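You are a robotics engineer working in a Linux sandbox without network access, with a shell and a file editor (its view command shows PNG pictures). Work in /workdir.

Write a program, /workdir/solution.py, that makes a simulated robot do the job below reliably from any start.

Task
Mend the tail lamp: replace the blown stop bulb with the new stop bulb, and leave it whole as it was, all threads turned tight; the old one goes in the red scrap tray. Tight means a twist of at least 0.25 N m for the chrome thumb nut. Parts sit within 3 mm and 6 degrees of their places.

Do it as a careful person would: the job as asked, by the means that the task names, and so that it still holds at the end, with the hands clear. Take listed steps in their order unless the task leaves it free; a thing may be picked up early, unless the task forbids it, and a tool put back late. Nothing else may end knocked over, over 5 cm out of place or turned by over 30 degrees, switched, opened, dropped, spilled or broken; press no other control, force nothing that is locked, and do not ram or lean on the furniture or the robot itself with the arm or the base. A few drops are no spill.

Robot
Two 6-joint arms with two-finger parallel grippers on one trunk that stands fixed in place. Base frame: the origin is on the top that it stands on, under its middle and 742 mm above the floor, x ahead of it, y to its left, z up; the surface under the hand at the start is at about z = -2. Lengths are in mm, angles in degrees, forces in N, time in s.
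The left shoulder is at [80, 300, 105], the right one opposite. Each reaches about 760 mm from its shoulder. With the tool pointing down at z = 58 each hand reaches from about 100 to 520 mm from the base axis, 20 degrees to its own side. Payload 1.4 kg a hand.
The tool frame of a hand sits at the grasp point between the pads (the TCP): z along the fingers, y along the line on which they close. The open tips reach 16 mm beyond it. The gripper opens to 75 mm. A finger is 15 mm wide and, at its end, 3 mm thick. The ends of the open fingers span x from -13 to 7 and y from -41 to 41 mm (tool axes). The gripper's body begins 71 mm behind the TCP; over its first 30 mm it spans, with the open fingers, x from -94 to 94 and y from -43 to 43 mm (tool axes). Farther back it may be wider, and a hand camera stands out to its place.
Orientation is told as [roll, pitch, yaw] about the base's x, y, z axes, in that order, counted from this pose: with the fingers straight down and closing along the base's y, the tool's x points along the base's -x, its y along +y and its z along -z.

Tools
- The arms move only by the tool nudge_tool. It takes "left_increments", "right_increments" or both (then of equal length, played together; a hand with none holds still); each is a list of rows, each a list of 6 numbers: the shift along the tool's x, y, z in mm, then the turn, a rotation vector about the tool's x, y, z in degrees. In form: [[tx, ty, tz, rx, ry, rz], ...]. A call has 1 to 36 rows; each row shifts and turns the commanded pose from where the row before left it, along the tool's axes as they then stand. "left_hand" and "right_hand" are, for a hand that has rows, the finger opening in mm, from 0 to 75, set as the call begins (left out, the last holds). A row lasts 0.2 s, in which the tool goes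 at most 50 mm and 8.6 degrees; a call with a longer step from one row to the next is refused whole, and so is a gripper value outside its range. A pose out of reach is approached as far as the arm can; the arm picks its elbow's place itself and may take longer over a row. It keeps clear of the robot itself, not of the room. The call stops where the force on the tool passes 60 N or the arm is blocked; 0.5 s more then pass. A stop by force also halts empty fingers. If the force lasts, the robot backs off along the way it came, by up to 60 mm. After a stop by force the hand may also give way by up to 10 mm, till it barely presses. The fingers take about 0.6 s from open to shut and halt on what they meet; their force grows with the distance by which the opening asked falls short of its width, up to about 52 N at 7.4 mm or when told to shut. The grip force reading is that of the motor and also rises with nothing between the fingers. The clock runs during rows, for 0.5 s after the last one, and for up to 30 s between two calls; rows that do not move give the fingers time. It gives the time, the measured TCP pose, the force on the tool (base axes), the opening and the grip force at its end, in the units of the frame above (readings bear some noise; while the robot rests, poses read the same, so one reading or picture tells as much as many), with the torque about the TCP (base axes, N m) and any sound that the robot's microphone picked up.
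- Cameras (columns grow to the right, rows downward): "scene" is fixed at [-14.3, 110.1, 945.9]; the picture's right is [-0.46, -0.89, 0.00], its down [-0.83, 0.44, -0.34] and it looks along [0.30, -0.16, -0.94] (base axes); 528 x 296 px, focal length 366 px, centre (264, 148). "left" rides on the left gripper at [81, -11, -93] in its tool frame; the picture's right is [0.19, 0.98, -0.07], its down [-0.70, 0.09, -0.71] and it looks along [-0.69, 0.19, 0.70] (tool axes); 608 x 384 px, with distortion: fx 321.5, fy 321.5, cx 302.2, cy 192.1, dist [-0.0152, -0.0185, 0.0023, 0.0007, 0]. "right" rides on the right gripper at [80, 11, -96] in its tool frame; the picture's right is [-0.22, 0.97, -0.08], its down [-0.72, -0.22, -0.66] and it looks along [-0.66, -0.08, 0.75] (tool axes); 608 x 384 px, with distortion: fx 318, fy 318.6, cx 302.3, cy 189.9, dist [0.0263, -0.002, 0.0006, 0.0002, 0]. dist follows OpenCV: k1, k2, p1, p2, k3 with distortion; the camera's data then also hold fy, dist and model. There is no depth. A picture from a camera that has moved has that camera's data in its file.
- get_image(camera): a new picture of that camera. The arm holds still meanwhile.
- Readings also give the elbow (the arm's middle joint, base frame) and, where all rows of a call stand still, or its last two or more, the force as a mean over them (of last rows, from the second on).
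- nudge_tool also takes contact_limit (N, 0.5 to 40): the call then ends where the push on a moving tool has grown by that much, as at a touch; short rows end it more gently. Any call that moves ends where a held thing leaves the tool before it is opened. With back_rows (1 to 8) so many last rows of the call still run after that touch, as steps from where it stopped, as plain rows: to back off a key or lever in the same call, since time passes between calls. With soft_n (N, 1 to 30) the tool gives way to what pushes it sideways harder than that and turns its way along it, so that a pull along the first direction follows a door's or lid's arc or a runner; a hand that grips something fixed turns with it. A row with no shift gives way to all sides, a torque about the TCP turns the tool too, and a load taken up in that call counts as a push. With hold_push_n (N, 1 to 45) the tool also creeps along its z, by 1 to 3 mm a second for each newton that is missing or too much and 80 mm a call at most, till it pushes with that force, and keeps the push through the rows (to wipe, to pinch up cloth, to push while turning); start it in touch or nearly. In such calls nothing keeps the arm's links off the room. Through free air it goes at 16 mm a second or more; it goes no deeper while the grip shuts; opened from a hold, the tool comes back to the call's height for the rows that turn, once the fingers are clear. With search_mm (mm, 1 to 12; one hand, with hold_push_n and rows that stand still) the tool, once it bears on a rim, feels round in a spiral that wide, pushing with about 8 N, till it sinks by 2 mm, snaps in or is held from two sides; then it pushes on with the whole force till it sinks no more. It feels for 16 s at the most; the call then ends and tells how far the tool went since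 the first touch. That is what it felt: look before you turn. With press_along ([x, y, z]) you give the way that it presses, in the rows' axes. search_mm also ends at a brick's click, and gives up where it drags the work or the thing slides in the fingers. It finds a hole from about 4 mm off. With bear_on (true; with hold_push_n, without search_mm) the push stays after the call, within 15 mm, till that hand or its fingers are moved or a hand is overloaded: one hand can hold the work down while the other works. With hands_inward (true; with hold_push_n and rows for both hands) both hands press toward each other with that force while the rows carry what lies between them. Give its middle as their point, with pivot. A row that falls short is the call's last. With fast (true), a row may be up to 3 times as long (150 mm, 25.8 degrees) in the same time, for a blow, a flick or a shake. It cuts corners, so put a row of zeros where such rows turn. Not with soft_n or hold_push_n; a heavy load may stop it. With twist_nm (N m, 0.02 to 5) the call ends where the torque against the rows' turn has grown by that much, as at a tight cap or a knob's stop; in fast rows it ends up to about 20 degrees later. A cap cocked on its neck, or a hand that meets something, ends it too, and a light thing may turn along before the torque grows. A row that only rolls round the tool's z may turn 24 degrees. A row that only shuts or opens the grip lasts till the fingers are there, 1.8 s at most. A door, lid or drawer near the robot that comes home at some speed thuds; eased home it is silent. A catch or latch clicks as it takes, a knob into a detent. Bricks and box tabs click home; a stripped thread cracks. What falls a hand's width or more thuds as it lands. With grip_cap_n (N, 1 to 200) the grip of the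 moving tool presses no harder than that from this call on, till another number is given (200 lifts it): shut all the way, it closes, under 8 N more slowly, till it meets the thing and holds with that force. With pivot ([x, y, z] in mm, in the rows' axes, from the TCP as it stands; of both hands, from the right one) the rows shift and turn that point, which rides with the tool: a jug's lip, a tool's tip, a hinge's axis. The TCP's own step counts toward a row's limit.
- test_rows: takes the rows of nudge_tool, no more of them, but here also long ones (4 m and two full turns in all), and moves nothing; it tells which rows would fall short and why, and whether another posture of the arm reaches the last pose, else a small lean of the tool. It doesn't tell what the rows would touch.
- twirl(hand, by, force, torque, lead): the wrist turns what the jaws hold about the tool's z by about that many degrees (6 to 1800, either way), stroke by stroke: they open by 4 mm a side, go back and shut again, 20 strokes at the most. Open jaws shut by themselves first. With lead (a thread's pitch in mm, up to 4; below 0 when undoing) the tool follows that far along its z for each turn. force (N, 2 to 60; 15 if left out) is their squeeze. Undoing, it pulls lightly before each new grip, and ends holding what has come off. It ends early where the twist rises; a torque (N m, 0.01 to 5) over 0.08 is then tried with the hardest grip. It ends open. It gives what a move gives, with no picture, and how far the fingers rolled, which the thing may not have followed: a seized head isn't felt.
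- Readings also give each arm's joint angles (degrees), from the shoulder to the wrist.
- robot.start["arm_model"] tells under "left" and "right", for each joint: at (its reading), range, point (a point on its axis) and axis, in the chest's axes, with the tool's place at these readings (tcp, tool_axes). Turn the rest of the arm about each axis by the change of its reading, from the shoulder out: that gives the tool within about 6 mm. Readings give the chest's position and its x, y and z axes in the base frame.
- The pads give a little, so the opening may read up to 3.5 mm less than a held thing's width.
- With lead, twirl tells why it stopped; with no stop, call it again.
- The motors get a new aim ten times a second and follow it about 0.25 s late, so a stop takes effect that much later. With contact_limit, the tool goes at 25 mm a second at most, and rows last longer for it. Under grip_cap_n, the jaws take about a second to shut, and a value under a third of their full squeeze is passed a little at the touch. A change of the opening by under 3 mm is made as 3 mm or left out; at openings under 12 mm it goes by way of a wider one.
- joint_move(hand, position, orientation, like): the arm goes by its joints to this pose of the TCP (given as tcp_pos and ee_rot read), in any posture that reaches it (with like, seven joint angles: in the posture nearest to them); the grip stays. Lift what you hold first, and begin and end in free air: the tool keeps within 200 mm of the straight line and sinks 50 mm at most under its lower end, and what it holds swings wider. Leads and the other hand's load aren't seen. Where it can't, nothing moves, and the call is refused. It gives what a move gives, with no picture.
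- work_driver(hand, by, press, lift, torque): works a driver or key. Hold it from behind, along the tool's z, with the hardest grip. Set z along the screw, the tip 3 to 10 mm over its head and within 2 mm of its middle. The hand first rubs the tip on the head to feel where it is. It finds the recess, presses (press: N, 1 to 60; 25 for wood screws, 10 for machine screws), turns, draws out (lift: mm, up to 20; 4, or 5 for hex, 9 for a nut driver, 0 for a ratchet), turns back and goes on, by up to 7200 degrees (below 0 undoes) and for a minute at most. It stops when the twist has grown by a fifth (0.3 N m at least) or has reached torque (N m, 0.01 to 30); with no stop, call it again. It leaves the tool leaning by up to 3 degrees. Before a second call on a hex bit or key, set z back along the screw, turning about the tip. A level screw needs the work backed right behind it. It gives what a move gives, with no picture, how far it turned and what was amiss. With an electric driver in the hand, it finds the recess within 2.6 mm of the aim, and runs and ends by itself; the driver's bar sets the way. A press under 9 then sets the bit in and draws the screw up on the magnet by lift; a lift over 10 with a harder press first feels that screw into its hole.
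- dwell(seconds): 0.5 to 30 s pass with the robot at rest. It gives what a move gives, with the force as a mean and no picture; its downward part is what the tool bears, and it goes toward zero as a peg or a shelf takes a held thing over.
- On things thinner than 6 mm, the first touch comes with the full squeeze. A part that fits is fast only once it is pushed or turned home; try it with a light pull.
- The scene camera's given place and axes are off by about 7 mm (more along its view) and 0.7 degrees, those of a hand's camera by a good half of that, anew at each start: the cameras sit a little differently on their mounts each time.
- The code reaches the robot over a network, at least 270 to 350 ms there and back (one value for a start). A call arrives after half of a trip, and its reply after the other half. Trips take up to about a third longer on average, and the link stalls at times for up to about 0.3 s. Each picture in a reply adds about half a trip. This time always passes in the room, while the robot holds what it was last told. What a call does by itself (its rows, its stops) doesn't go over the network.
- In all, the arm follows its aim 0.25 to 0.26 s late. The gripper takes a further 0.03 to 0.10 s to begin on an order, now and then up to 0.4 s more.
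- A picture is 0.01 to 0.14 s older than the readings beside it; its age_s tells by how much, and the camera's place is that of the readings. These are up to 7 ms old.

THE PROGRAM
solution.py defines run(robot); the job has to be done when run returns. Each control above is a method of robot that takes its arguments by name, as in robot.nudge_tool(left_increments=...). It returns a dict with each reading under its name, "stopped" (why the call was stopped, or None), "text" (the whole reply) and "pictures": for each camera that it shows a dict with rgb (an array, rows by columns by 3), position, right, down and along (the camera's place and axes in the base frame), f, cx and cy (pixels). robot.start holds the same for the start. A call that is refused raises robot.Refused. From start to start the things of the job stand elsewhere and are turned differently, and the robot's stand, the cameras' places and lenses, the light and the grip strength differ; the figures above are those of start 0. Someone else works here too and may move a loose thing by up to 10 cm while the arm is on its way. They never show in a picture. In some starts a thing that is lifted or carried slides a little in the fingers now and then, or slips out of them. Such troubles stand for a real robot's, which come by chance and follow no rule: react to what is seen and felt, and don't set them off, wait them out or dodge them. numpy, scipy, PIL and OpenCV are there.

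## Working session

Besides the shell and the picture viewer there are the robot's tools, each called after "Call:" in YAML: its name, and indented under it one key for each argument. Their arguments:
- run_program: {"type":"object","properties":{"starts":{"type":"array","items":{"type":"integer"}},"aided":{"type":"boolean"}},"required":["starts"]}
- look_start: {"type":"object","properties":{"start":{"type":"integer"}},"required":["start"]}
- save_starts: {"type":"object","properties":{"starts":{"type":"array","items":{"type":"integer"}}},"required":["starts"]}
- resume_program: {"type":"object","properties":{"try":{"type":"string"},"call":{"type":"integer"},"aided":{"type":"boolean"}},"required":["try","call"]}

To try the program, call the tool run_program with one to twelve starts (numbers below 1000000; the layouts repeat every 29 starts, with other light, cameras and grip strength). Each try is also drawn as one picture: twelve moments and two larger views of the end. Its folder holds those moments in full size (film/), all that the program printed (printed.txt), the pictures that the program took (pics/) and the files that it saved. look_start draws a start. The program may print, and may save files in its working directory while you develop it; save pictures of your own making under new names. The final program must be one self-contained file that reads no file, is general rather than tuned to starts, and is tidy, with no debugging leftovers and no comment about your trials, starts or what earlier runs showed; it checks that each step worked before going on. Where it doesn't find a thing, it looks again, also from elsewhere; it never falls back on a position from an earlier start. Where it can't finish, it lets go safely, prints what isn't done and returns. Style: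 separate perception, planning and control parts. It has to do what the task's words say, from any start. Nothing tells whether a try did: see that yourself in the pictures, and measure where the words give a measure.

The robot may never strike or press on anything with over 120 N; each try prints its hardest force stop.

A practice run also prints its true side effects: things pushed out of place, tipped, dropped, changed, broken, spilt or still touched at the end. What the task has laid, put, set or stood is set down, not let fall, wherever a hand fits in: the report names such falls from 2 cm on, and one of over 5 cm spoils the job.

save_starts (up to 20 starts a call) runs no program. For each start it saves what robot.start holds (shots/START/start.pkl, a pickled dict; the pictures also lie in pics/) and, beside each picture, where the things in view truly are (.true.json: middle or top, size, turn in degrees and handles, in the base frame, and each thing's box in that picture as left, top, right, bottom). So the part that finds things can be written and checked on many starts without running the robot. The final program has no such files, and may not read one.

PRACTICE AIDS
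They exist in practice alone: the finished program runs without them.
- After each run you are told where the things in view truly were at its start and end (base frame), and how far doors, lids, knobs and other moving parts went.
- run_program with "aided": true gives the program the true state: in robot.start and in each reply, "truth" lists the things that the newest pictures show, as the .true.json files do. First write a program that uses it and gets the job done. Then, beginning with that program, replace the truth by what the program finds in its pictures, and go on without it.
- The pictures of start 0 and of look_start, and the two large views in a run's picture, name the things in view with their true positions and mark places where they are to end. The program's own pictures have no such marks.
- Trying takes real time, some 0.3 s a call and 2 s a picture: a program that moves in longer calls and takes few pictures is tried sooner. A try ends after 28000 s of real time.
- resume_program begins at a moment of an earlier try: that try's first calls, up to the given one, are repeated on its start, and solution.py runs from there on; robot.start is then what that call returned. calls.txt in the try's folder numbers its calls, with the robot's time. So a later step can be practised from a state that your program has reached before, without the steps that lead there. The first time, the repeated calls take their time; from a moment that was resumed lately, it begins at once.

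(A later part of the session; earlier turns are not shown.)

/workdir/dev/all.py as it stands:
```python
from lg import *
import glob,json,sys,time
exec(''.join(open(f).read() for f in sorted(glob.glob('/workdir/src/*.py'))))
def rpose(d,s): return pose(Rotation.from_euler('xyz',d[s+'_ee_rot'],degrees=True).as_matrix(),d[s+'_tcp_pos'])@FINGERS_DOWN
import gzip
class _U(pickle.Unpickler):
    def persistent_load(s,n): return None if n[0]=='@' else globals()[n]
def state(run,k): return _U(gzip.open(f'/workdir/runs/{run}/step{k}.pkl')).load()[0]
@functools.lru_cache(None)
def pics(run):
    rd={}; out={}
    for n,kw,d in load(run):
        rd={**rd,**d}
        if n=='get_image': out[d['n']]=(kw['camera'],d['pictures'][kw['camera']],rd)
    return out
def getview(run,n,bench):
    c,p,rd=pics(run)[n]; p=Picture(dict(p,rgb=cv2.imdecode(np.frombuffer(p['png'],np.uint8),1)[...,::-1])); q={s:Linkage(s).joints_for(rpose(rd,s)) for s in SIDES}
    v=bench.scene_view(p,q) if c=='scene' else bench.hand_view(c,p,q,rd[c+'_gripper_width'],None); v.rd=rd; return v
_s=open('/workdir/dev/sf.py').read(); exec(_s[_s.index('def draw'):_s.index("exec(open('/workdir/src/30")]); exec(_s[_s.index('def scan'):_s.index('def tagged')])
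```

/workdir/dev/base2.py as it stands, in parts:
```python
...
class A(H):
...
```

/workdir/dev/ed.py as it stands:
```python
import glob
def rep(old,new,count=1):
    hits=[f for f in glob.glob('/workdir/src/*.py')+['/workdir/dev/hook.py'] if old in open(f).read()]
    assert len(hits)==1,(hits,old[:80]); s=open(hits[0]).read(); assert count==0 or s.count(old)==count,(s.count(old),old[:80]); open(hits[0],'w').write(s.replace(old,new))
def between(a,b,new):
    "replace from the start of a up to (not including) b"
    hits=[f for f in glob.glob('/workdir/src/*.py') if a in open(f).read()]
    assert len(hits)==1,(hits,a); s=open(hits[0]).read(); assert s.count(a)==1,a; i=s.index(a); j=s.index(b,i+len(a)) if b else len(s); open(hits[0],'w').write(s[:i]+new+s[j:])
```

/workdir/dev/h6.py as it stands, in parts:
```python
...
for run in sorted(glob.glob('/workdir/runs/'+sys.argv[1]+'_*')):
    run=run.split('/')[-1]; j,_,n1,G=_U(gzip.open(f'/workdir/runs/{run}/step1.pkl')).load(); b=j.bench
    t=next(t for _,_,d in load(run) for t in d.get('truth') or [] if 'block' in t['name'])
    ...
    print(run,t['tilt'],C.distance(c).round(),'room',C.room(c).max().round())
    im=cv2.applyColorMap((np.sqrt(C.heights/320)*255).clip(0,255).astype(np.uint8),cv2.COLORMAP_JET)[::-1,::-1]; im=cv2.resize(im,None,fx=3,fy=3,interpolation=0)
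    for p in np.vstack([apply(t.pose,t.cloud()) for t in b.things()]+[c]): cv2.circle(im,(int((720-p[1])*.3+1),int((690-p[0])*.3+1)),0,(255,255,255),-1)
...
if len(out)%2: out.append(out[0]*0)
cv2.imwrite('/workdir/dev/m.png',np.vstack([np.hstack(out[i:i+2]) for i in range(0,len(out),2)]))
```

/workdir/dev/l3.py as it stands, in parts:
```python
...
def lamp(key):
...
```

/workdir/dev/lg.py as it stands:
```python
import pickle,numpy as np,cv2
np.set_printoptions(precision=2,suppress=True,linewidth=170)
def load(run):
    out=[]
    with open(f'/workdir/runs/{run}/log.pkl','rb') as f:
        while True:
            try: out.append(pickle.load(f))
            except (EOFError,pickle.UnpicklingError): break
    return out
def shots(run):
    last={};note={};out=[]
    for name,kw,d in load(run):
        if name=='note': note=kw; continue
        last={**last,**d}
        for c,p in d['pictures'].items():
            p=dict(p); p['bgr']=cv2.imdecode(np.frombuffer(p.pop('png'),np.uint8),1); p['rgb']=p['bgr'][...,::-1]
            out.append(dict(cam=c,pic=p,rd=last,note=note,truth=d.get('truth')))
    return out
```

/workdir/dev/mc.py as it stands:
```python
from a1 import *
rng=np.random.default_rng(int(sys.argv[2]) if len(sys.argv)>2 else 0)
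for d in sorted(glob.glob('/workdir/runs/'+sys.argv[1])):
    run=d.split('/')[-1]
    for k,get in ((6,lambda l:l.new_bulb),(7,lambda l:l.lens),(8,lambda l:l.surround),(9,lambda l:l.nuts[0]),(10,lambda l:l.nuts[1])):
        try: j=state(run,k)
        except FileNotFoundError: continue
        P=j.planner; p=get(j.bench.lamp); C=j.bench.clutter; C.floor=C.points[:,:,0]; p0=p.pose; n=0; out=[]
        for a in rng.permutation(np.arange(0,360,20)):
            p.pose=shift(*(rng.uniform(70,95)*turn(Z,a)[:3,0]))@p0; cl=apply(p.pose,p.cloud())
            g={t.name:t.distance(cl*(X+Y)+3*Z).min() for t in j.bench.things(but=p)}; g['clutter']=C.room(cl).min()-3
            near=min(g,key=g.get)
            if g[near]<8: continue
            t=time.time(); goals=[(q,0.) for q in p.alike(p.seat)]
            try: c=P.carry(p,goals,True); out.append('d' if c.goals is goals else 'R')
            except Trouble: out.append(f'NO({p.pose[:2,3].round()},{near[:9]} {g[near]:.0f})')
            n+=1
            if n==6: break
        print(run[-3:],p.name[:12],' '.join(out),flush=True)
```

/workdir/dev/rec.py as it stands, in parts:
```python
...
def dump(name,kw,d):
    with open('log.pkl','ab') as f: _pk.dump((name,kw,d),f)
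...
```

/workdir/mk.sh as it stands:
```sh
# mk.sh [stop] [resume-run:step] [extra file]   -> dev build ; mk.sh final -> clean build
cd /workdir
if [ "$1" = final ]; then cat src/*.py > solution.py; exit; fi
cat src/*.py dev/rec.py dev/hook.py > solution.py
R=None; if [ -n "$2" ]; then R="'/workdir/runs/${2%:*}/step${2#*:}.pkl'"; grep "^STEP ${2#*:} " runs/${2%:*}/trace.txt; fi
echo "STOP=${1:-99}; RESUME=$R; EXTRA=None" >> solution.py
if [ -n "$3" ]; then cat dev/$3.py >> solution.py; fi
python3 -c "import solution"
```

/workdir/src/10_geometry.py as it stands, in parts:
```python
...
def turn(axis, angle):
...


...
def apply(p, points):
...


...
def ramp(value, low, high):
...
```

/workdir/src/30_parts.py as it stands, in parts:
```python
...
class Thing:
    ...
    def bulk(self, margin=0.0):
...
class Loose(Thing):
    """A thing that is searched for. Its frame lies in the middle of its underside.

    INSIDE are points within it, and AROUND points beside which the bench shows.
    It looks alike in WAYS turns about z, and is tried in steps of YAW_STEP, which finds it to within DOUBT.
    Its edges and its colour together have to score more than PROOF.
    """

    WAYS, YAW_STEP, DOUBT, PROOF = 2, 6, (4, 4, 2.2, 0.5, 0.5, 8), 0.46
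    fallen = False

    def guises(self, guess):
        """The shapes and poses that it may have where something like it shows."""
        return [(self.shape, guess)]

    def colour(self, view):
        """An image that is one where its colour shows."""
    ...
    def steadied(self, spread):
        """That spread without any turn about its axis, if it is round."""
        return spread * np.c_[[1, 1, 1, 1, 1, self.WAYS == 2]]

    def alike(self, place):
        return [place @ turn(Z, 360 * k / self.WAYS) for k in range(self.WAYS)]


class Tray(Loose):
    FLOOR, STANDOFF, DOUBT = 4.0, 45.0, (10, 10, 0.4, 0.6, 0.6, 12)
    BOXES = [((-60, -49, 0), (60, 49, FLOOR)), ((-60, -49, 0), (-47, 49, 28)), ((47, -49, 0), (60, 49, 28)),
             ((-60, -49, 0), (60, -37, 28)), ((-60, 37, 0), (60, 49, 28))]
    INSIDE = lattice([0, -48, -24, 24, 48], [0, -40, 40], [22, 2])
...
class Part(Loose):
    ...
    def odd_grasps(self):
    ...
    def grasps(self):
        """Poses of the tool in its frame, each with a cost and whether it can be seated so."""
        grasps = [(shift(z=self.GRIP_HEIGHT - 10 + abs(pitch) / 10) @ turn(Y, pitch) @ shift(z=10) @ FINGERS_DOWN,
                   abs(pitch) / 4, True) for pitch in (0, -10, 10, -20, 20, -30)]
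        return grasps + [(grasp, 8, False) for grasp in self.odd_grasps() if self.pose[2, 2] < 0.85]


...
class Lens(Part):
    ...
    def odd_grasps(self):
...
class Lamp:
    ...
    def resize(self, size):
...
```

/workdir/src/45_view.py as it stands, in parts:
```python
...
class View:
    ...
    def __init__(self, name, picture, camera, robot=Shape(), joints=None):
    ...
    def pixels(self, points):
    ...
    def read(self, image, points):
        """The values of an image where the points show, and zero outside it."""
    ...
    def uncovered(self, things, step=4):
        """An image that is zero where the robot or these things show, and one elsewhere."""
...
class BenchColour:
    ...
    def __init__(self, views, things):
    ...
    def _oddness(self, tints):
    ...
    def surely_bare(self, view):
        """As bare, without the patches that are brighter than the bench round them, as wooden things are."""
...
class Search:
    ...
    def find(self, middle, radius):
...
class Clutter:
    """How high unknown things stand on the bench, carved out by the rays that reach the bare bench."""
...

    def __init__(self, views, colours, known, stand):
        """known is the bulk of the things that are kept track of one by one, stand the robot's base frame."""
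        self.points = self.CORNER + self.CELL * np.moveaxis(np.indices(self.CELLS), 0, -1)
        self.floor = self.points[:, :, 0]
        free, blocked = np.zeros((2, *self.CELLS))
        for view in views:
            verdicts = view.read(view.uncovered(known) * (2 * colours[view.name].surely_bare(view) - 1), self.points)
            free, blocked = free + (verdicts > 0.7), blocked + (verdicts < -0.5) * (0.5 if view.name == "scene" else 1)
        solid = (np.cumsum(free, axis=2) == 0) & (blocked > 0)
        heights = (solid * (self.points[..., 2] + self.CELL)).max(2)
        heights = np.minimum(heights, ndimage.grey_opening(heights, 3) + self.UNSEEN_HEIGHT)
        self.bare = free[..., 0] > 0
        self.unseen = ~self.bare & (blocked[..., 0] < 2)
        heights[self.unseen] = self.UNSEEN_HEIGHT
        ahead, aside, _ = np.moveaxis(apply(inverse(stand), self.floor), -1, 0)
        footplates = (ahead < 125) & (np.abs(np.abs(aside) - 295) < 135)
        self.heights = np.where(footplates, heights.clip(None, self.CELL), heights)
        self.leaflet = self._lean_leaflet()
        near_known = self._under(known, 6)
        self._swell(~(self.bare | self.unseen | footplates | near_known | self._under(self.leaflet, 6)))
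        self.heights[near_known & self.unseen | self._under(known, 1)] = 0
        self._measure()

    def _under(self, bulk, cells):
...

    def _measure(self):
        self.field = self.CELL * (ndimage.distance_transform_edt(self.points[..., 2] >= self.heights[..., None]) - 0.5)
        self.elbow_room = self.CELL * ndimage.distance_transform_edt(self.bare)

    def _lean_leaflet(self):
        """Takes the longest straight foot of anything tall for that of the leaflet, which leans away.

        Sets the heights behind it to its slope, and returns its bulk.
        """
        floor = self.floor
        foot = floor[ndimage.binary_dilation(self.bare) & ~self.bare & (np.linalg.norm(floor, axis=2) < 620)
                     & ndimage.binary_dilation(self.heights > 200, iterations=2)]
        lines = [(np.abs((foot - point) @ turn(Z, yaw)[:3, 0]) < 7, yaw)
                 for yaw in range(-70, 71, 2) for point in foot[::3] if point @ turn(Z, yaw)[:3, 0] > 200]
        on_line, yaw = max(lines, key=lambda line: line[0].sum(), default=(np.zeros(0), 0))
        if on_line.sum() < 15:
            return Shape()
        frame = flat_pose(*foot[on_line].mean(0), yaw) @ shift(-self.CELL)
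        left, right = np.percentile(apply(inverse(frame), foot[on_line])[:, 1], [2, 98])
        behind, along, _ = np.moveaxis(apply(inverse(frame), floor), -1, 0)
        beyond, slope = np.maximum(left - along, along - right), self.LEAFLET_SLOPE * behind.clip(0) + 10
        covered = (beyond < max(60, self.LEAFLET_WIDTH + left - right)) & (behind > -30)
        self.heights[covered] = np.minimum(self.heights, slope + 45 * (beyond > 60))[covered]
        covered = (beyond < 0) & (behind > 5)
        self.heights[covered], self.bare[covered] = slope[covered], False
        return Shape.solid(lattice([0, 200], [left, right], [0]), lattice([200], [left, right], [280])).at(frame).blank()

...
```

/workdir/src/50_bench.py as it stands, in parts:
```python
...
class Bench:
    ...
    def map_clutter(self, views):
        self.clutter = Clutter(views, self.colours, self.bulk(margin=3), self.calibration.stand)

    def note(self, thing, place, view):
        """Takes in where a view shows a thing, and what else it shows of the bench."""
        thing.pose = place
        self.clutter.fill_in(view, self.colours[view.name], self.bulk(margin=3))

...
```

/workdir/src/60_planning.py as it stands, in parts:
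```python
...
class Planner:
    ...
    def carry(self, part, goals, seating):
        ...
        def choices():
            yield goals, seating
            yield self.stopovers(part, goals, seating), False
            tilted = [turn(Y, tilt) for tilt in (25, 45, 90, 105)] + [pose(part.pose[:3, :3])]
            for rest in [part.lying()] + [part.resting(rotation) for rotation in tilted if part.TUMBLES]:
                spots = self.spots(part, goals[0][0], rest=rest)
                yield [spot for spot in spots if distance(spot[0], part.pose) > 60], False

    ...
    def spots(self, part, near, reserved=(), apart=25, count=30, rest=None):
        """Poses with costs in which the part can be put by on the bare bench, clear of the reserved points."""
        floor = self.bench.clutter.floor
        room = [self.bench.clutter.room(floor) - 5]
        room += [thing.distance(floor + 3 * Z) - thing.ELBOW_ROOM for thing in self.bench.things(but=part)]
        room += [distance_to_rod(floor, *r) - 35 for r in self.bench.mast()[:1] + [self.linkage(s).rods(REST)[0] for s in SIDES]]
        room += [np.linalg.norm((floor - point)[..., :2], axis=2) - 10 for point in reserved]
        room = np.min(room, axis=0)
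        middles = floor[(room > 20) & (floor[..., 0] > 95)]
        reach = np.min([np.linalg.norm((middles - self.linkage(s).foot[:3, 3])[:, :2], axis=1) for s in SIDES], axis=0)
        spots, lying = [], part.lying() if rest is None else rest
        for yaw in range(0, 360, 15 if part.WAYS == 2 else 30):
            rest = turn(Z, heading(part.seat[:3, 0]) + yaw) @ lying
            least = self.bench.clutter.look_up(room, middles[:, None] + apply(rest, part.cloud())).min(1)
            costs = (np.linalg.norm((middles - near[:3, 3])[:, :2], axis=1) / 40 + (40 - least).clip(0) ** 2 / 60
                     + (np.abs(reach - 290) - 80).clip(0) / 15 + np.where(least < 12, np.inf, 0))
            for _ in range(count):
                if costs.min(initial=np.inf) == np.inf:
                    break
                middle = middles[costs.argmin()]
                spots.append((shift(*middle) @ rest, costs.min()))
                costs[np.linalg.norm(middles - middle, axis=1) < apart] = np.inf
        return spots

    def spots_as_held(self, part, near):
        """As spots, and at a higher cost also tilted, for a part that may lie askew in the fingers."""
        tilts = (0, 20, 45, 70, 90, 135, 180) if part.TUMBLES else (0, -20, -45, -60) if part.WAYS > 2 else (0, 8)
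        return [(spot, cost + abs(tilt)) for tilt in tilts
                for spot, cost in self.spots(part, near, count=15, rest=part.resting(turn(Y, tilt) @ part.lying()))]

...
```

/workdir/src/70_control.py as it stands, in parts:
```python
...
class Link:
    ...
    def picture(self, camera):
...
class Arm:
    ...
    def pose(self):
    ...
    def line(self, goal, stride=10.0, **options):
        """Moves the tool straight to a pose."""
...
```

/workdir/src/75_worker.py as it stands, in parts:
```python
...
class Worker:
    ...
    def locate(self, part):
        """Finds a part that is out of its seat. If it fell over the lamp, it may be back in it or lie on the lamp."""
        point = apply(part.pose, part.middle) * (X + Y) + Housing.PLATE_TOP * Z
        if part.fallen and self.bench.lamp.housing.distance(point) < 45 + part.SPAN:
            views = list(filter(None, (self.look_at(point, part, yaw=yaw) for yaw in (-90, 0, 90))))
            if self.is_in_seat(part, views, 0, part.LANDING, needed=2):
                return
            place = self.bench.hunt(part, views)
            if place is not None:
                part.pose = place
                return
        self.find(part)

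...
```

View /workdir/dev/m.png

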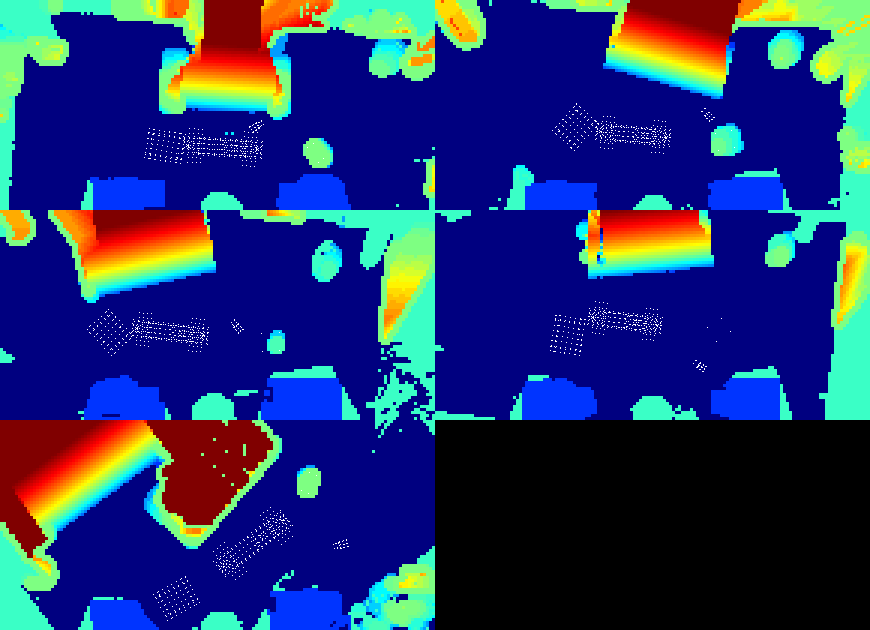

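```bash
cd /workdir/dev && cat > c2.py <<'E'
from a1 import *
from all import _U
rows=[]
for run in sys.argv[1:]:
    j,_,n1,G=_U(gzip.open(f'/workdir/runs/{run}/step1.pkl')).load(); b=j.bench
    t=next(t for _,_,d in load(run) for t in d.get('truth') or [] if 'block' in t['name']); T=apply(G,t['centre']); A=[];B=[]
    for n in pics(run):
        if n>n1: break
        v=getview(run,n,b)
        if v.read(v.uncovered(b.bulk()),T[None])[0]>.9:
            p=v.pixels(T[None])[0].astype(int); r=24 if v.name=='scene' else 60; col=b.colours[v.name]
            cut=lambda im:cv2.resize(np.pad(im,((r,r),(r,r),(0,0)))[p[1]:p[1]+2*r,p[0]:p[0]+2*r].astype(np.uint8),(120,120))
            a=cut(v.picture.rgb[...,::-1]); cv2.putText(a,f'{n}',(2,12),0,.4,(0,255,255)); A.append(a); B.append(cut(255*col.surely_bare(v)[...,None].repeat(3,2)))
            if len(A)<3 or v.name=='scene': print(run[-3:],n,v.name,(100*col.mean).round(),(100*np.linalg.eigvalsh(col.weight)**-.5).round(1),(100*v.tint[p[1],p[0]]).round(),col._oddness(v.tint[p[1],p[0]]).round(1))
    for L in (A,B): rows.append(np.hstack((L+[0*L[0]]*8)[:8]))
cv2.imwrite('m.png',np.vstack(rows))
E
python3 c2.py 030_start137 030_start136
```

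```text
137 6 right [12. 18.] [3.6 0.8] [ 7. 10.] 3.9
137 8 right [12. 18.] [3.6 0.8] [ 6. 12.] 5.1
137 19 scene [21. 13.] [3.6 1.1] [28. 12.] 6.1
136 4 right [13. 17.] [3.3 0.7] [14. 22.] 2.3
136 6 right [13. 17.] [3.3 0.7] [ 5. 10.] 7.9
```

View /workdir/dev/m.png

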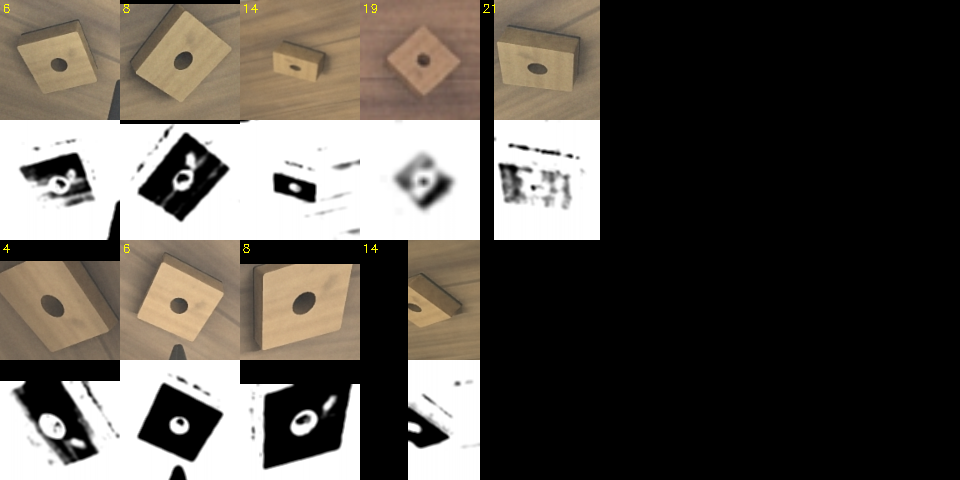

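```bash
cd /workdir/dev && cat > c3.py <<'E'
from a1 import *
from all import _U
out={}
for d in sorted(glob.glob('/workdir/runs/0[23]*/step1.pkl')+glob.glob('/workdir/runs/01[89]*/step1.pkl')):
    run=d.split('/')[-2]; j,_,n1,G=_U(gzip.open(d)).load(); b=j.bench
    t=next(t for _,_,d in load(run) for t in d.get('truth') or [] if 'block' in t['name']); T=apply(G,t['centre'])
    V=[getview(run,n,b) for n in pics(run) if n<=n1]; b.map_clutter(V); C=b.clutter; known=b.bulk(margin=3); P=C.points[:,:,:8]
    W=np.array([v.read(v.uncovered(known),P) for v in V],np.float16); B=np.array([v.read(1-b.colours[v.name].surely_bare(v),P) for v in V],np.float16)
    out[run]=dict(W=W,B=B,T=T,t=t,H=C.heights,bare=C.bare,near=C._under(known,6),leaf=C._under(C.leaflet,6),names=[v.name for v in V],eyes=[v.camera[:3,3] for v in V]); pics.cache_clear()
pickle.dump(out,open('/tmp/votes.pkl','wb'))
E
time python3 c3.py; cat > c4.py <<'E'
from a1 import *
D=pickle.load(open('/tmp/votes.pkl','rb')); F=Clutter.CORNER+10*np.moveaxis(np.indices((70,145,1)),0,-1)[:,:,0]; out=[]
for run,d in D.items():
    W,B=d['W'].astype(float),d['B'].astype(float); vote=(W*B).sum(0)/(W.sum(0)+.5); v=ndimage.uniform_filter(vote,(3,3,1))[...,[2,3,6]]
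    r=np.linalg.norm((F-d['T'])[...,:2],axis=2); zone=ndimage.binary_erosion(d['bare'],iterations=2)&~d['near']&~d['leaf']&(F[...,0]>125)&(F[...,0]<480)&(abs(F[...,1])<560)&(r>90)
    print(run[-3:],d['t']['tilt'],(100*v[r<25].max(0)).round(),'false',(100*v[zone].max(0)).round(),(v[zone].max(1)>.35).sum(),'of',zone.sum())
    im=np.dstack([~d['bare']*120,(v.max(2)>.35)*d['bare']*255,(r<30)*255]).astype(np.uint8)[::-1,::-1]; out.append(np.pad(cv2.resize(im,None,fx=1.5,fy=1.5,interpolation=0),((1,1),(1,1),(0,0)),constant_values=255))
out+=[0*out[0]]*(-len(out)%5); cv2.imwrite('m.png',np.vstack([np.hstack(out[i:i+5]) for i in range(0,len(out),5)]))
E
python3 c4.py
```

```text
rt0 0 [85. 78. 64.] false [47. 53. 75.] 120 of 1920
rt1 0 [81. 80. 67.] false [42. 41. 83.] 84 of 1874
rt2 0 [93. 93. 54.] false [28. 36. 57.] 97 of 1685
rt3 90 [91. 91. 88.] false [75. 76. 79.] 185 of 1716
116 0 [84. 82. 38.] false [41. 49. 74.] 110 of 1966
117 0 [89. 86. 86.] false [46. 57. 85.] 99 of 1861
118 0 [93. 92. 52.] false [27. 38. 59.] 68 of 1627
120 0 [77. 79. 58.] false [32. 56. 67.] 23 of 1995
121 0 [94. 90. 39.] false [29. 52. 83.] 98 of 1767
122 90 [92. 92. 89.] false [31. 41. 74.] 84 of 1531
123 90 [74. 68. 44.] false [28. 39. 54.] 27 of 2154
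124 0 [85. 82. 58.] false [33. 39. 70.] 98 of 2116
125 0 [89. 86. 62.] false [35. 46. 60.] 44 of 2023
126 0 [89. 88. 77.] false [27. 54. 77.] 102 of 2201
127 180 [93. 93. 67.] false [35. 39. 75.] 139 of 1652
128 0 [73. 70. 45.] false [33. 49. 80.] 62 of 1871
129 0 [91. 89. 56.] false [31. 27. 40.] 14 of 2013
130 180 [93. 93. 64.] false [18. 23. 79.] 60 of 2233
131 0 [71. 69. 49.] false [45. 49. 47.] 35 of 2001
132 0 [93. 93. 47.] false [25. 55. 56.] 424 of 1815
133 90 [92. 92. 89.] false [46. 45. 74.] 99 of 1917
134 0 [93. 92. 53.] false [45. 63. 85.] 156 of 2010
136 0 [82. 70. 53.] false [42. 54. 75.] 151 of 1867
137 0 [50. 44. 32.] false [30. 49. 67.] 82 of 2165
138 90 [92. 92. 92.] false [36. 63. 87.] 227 of 1626
real	2m50.656s
user	4m38.319s
sys	0m1.773s
```

View /workdir/dev/m.png

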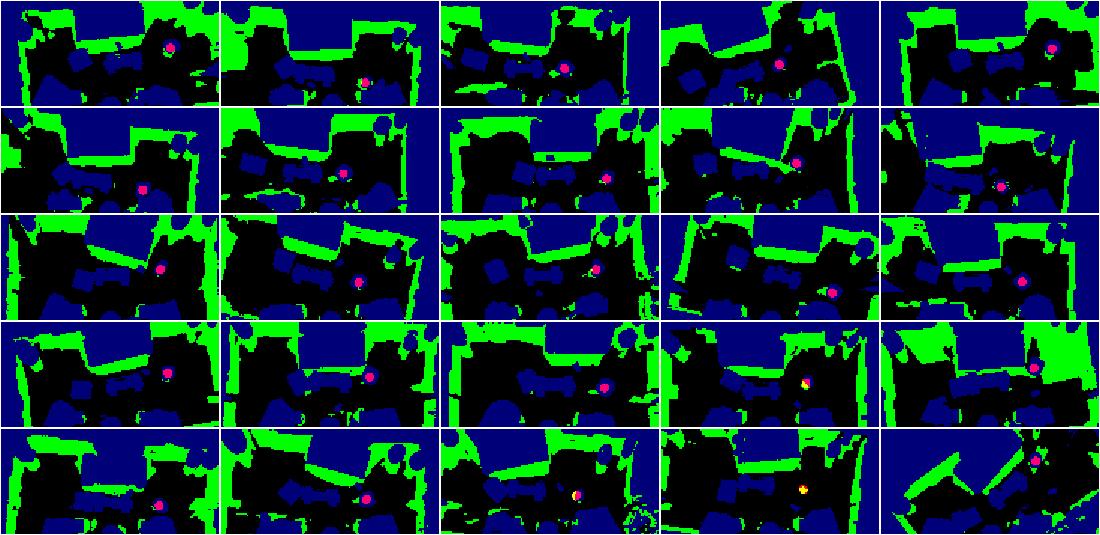

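```bash
cd /workdir/dev && cat > e1.py <<'E'
from ed import *
rep('''    def __init__(self, views, colours, known, stand):
        """known is the bulk of the things that are kept track of one by one, stand the robot's base frame."""
''','''    def __init__(self, views, colours, known, stand, lamp):
        """known is the bulk of the things that are tracked one by one; stand and lamp are poses."""
''')
rep('''        free, blocked = np.zeros((2, *self.CELLS))
        for view in views:
            verdicts = view.read(view.uncovered(known) * (2 * colours[view.name].surely_bare(view) - 1), self.points)
            free, blocked = free + (verdicts > 0.7), blocked + (verdicts < -0.5) * (0.5 if view.name == "scene" else 1)
''','''        free, blocked, votes, voters = np.zeros((4, *self.CELLS))
        for view in views:
            seen = view.read(view.uncovered(known), self.points)
            bare = view.read(colours[view.name].surely_bare(view), self.points)
            free += seen * (2 * bare - 1) > 0.7
            blocked += (seen * (1 - 2 * bare) > 0.5) * (0.5 if view.name == "scene" else 1)
            votes, voters = votes + seen * (1 - bare), voters + seen
''')
rep("self.leaflet = self._lean_leaflet()","self.leaflet = self._lean_leaflet(lamp[:3, 3])")
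rep('''        self.heights[near_known & self.unseen | self._under(known, 1)] = 0
''','''        self._add_slabs((votes / (voters + 0.5))[..., 2], ~(footplates | self._under(known, 3)))
        self.heights[near_known & self.unseen | self._under(known, 1)] = 0
''')
rep('''    def _measure(self):
''','''    def _add_slabs(self, shares, cells):
        """Adds low things that are so like the bench that only a share of the views shows their tops."""
        patches, _ = ndimage.label(ndimage.uniform_filter(shares, 3) > 0.33)
        sizes = np.bincount(patches.ravel())[patches]
        slabs = ndimage.binary_dilation(ndimage.binary_opening(cells & (sizes < 100)))
        self.heights, self.bare = np.maximum(self.heights, 30.0 * slabs), self.bare & ~slabs

    def _measure(self):
''')
rep('''    def _lean_leaflet(self):
        """Takes the longest straight foot of anything tall for that of the leaflet, which leans away.
''','''    def _lean_leaflet(self, lamp):
        """Takes a long straight foot of something tall near the lamp for that of the leaflet, which leans away.
''')
rep('''(np.linalg.norm(floor, axis=2) < 620)
''','''(np.linalg.norm(floor, axis=2) < 620)
''')
rep('''        on_line, yaw = max(lines, key=lambda line: line[0].sum(), default=(np.zeros(0), 0))
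''','''        nearness = 1 - 0.8 * ramp(np.linalg.norm(foot - lamp, axis=1), 300, 450)
        on_line, yaw = max(lines, key=lambda line: line[0] @ nearness, default=(np.zeros(0), 0))
''')
rep("self.bulk(margin=3), self.calibration.stand)","self.bulk(margin=3), self.calibration.stand, self.calibration.lamp)")
E
python3 e1.py; sed -i 's/fx=3,fy=3/fx=2,fy=2/; s/\*.3+1/*.2+1/g; s/^if len(out)%2.*/out+=[out[0]*0]*(-len(out)%4)/; s/out\[i:i+2\]) for i in range(0,len(out),2)/out[i:i+4]) for i in range(0,len(out),4)/; s/print(run,t\[.tilt.\],C.distance(c).round(),/print(run,C.distance(c).max().round(),/' h6.py; python3 h6.py '0[23][029]' | paste - - - -
```

```text
020_start116 -5.0 room 0.0	020_start117 3.0 room 6.0	020_start118 -5.0 room 0.0	020_start120 0.0 room 2.0
022_start121 -5.0 room 0.0	022_start122 -5.0 room 0.0	022_start123 1.0 room 0.0	022_start124 -4.0 room 1.0
022_start125 -2.0 room 0.0	022_start126 -5.0 room 0.0	029_start127 -5.0 room 0.0	029_start128 -4.0 room 0.0
029_start129 -5.0 room 0.0	029_start130 -5.0 room 0.0	029_start131 5.0 room 9.0	029_start132 1.0 room 0.0
030_start133 -5.0 room 0.0	030_start134 -5.0 room 0.0	030_start136 9.0 room 13.0	030_start137 13.0 room 18.0
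030_start138 -5.0 room 0.0			
```

View /workdir/dev/m.png

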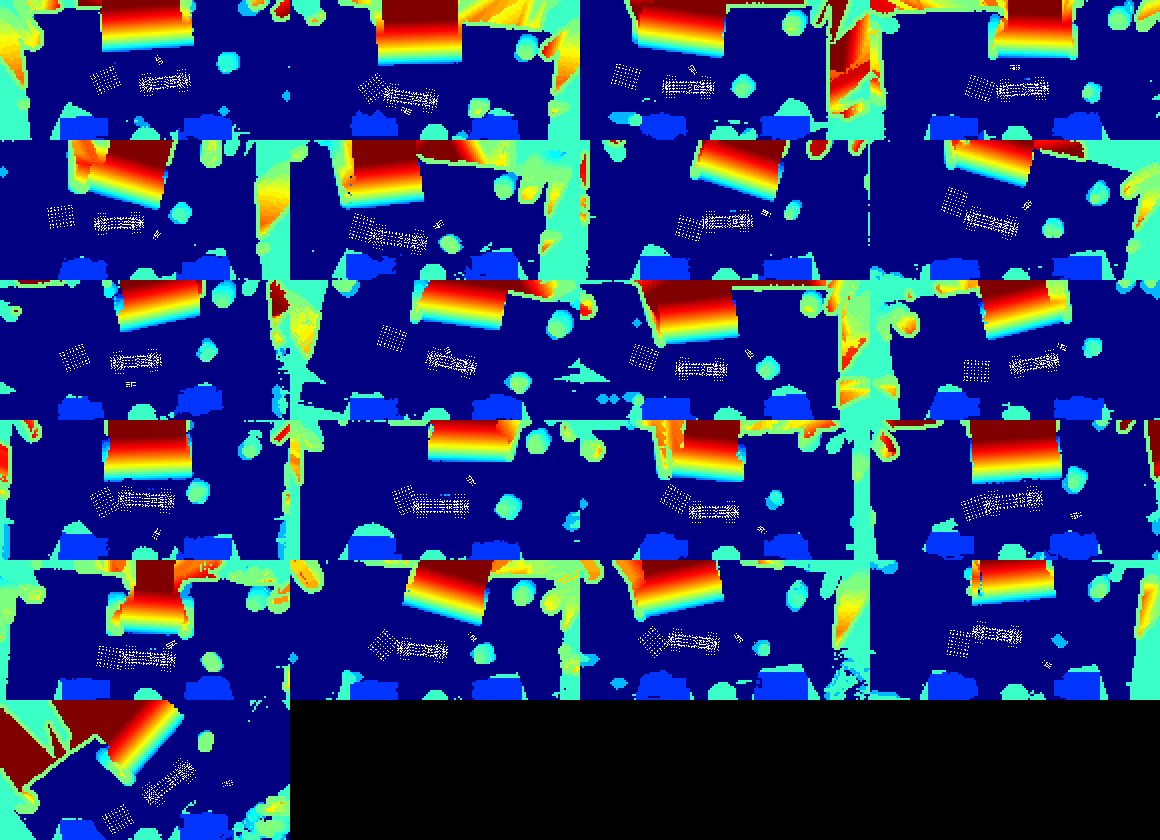

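```bash
cd /workdir/dev && grep -n 'WAYS' ../src/*.py | cut -c1-170; cat > e1.py <<'E'
from ed import *
rep("ndimage.binary_opening(cells & (sizes < 100)))","ndimage.binary_opening(cells & (sizes < 100)), iterations=2)")
rep('''    It looks alike in WAYS turns about z, and is tried in steps of YAW_STEP, which finds it to within DOUBT.
''','''    WAYS turns about z count as the same pose. It is tried in steps of YAW_STEP, which finds it to within DOUBT.
''')
rep("WAYS, YAW_STEP, DOUBT, PROOF = 2, 6,","WAYS, YAW_STEP, DOUBT, PROOF = 1, 6,")
rep("self.WAYS == 2]]","self.WAYS == 1]]")
rep("15 if part.WAYS == 2 else 30","15 if part.WAYS == 1 else 30")
rep("if part.WAYS > 2 else","if part.WAYS > 1 else")
rep('''        return [place @ turn(Z, 360 * k / self.WAYS) for k in range(self.WAYS)]
''','''        return [place @ turn(Z, 360 * k / self.WAYS) for k in range(self.WAYS)]

    def turn_up(self, place):
        """Notes where it was found. Its ends look alike, so it is taken to lie the way round that it lay."""
        reverse = self.WAYS == 1 and self.pose is not None and np.sum(place[:3, :2] * self.pose[:3, :2]) < 0
        self.pose = place @ turn(Z, 180 * reverse)
''')
rep('''        thing.pose = place
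        self.clutter.fill_in''','''        thing.turn_up(place)
        self.clutter.fill_in''')
rep('''                part.pose = place
                return
        self.find(part)''','''                return part.turn_up(place)
        self.find(part)''')
rep('''        return grasps + [(grasp, 8, False) for grasp in self.odd_grasps() if self.pose[2, 2] < 0.85]
''','''        grasps += [(grasp, 8, False) for grasp in self.odd_grasps() if self.pose[2, 2] < 0.85]
        return grasps + [(turn(Z, 180) @ grasp, *rest) for grasp, *rest in grasps if self.WAYS == 1]
''')
E
python3 e1.py; cat pl.py | head -50; sed -i "s/sys.argv\[1\])):/sys.argv[1]+'_*')):/; s/g\['clutter'\]=C.room(cl).min()-3/g['clutter']=C.room(cl).min()+7/; s/c=P.carry(p,goals,True)/H=C.heights; c=j.choose_carry(p,goals,True); out+=['p']*(H is not C.heights); C.heights=H; C._measure()/" mc.py; time python3 mc.py 030
```

```text
../src/30_parts.py:94:    It looks alike in WAYS turns about z, and is tried in steps of YAW_STEP, which finds it to within DOUBT.
../src/30_parts.py:98:    WAYS, YAW_STEP, DOUBT, PROOF = 2, 6, (4, 4, 2.2, 0.5, 0.5, 8), 0.46
../src/30_parts.py:119:        return spread * np.c_[[1, 1, 1, 1, 1, self.WAYS == 2]]
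../src/30_parts.py:122:        return [place @ turn(Z, 360 * k / self.WAYS) for k in range(self.WAYS)]
../src/30_parts.py:242:    WAYS, YAW_STEP, PROOF, TUMBLES = 12, 360, 0.6, [(Y, 180), (Y, 90)]
../src/30_parts.py:310:    WAYS, YAW_STEP = 24, 10
../src/60_planning.py:239:        for yaw in range(0, 360, 15 if part.WAYS == 2 else 30):
../src/60_planning.py:254:        tilts = (0, 20, 45, 70, 90, 135, 180) if part.TUMBLES else (0, -20, -45, -60) if part.WAYS > 2 else (0, 8)
import glob,json,sys,time
exec(''.join(open(f).read() for f in sorted(glob.glob('/workdir/src/*.py'))))
def fake(s,yaw):
    T={}
    for f in glob.glob(f'/workdir/shots/{s}/pics/*.true.json')+glob.glob(f'/workdir/shots/{s+29}/pics/*.true.json'):
        for t in json.load(open(f))['things']: T.setdefault(t['name'],t)
    t=T['chrome lamp surround']; mounts={k:pose(origin=(80,y,-95)) for k,y in (('right',11),('left',-11))}
    b=Bench(mounts,flat_pose(*t['centre'][:2],-3,t['yaw'])); b.lamp.resize(t['size'][0]/260)
    t=T['red scrap tray']; b.tray.pose=flat_pose(*t['centre'][:2],0,t['yaw'])
    c=T['new stop bulb']['centre'] if 'new stop bulb' in T else (300,-100); b.lamp.new_bulb.pose=flat_pose(*c[:2],0,yaw)@shift(10)@b.lamp.new_bulb.lying()
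    C=b.clutter=Clutter.__new__(Clutter); C.points=C.CORNER+C.CELL*np.moveaxis(np.indices(C.CELLS),0,-1); F=C.points[:,:,0]; H=np.zeros(F.shape[:2])
    for n,t in T.items():
        if 'centre' not in t: continue
        p=apply(inverse(flat_pose(*t['centre'][:2],0,t['yaw'])),F); m=(abs(p[...,0])<t['size'][0]/2+5)&(abs(p[...,1])<t['size'][1]/2+5)
        if 'leaflet' in n: H[m]=((p[...,1]+t['size'][1]/2)*1.4+10)[m]
        elif any(k in n for k in ('block','tub','aerosol','tape')): H[m]=t['foot_top_z'][1]+15
    C.field=10*(ndimage.distance_transform_edt(C.points[...,2]>=H[...,None])-.5); C.elbow_room=10*ndimage.distance_transform_edt(H==0)
    j=Repair.__new__(Repair); j.bench=b; j.planner=Planner(b); return j
for s in map(int,sys.argv[1:]) if len(sys.argv)>1 else range(29):
    t0=time.time(); out=[s]
    try:
        j=fake(s,0); P=j.planner; L=j.bench.lamp
        for n in L.nuts[::-1]:
            sp=j.spots_for(n); st=P.stroke(n); c,g=P.destination(st.side,n,st.grasp,sp); n.pose,n.seated=g,False
            out.append(f'{st.side[0]}{np.ptp(st.yaws):.0f}p{angle_between(st.grasp[:3,2],-Z):.0f}/{c:.0f}')
        for p in (L.surround,L.lens):
            sp=j.spots_for(p); c=P.carry(p,sp,False); g=P.destination(c.side,p,c.grasp,sp)[1]; out.append(f'{p.name[:3]} {c.side[0]}{c.cost:.0f}p{angle_between(c.grasp[:3,2],-Z):.0f} d{distance(g,p.seat):.0f}')
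            p.in_hand=inverse(c.grasp); q=[P.linkage(c.side).joints_for(raised(x@c.grasp,p.RISE)) for x in (c.start,g)]; out.append(len(P.route(c.side,*q,p.width,p))); p.in_hand=None; p.pose,p.seated=g,False
        b=L.old_bulb; tray=j.bench.tray
        goals=[(shift(*tray.pose[:2,3],tray.FLOOR)@turn(Z,yaw)@shift(8)@st,c) for st,c in b.settings() for yaw in range(0,360,20)]
        c=P.carry(b,goals,False); g=P.destination(c.side,b,c.grasp,c.goals)[1]; out.append(f"old {c.side[0]}{c.cost:.0f}{'' if c.goals is goals else 'RELAY'} s{angle_between(c.grasp[:3,2],-Z):.0f} lean{angle_between(g[:3,2],Z):.0f} new"); b.pose,b.seated=None,False
        b=L.new_bulb; p0=b.pose; goals=[(p,0.) for p in b.alike(b.seat)]
        for yaw in range(0,360,60):
            b.pose=shift(*apply(p0,-10*Z)[:2])@turn(Z,yaw)@shift(10)@b.lying()
            try: c=P.carry(b,goals,True); out.append(f"{c.side[0]}{c.cost:.0f}{'' if c.goals is goals else 'R'}")
            except Trouble: out.append('FAIL')
    except Trouble as e: out.append(f'TROUBLE {e}')
    print(*out,f'{time.time()-t0:.0f}s',flush=True)
134 new bulb R R R R p R R
134 red lens d d d R d d
134 surround d d d d p d
134 nut at the r d d d d d d
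134 nut at the a d d d d d d
136 new bulb R R d R R R
136 red lens d d p d
136 surround d d d d d d
136 nut at the r d d d d d d
136 nut at the a d d d d d d
137 new bulb R R R R R R
137 red lens d d d d d d
137 surround d d d d
137 nut at the r d d d d d d
137 nut at the a d d d d p d d
138 new bulb R R R R d R
138 red lens d d d d d d
138 surround d d d d
138 nut at the r d d d d d d
138 nut at the a d d d d d d
real	2m56.592s
user	2m56.285s
sys	0m0.444s
```

```bash
cd /workdir/dev && cat > e1.py <<'E'
from ed import *
rep('''            tilted = [turn(Y, tilt) for tilt in (25, 45, 90, 105)] + [pose(part.pose[:3, :3])]
''','''            tilted = [turn(axis, tilt) for tilt in (25, 45, 90, 105) for axis in (Y, -Y)] + [pose(part.pose[:3, :3])]
''')
rep('''if part.WAYS > 1 else (0, 8)
''','''if part.WAYS > 1 else (0, 8)
        tilts += tuple(-tilt for tilt in tilts[1:] if part.WAYS == 1)
''')
E
python3 e1.py; cd ..; sh mk.sh
```

```text
(no output)
```

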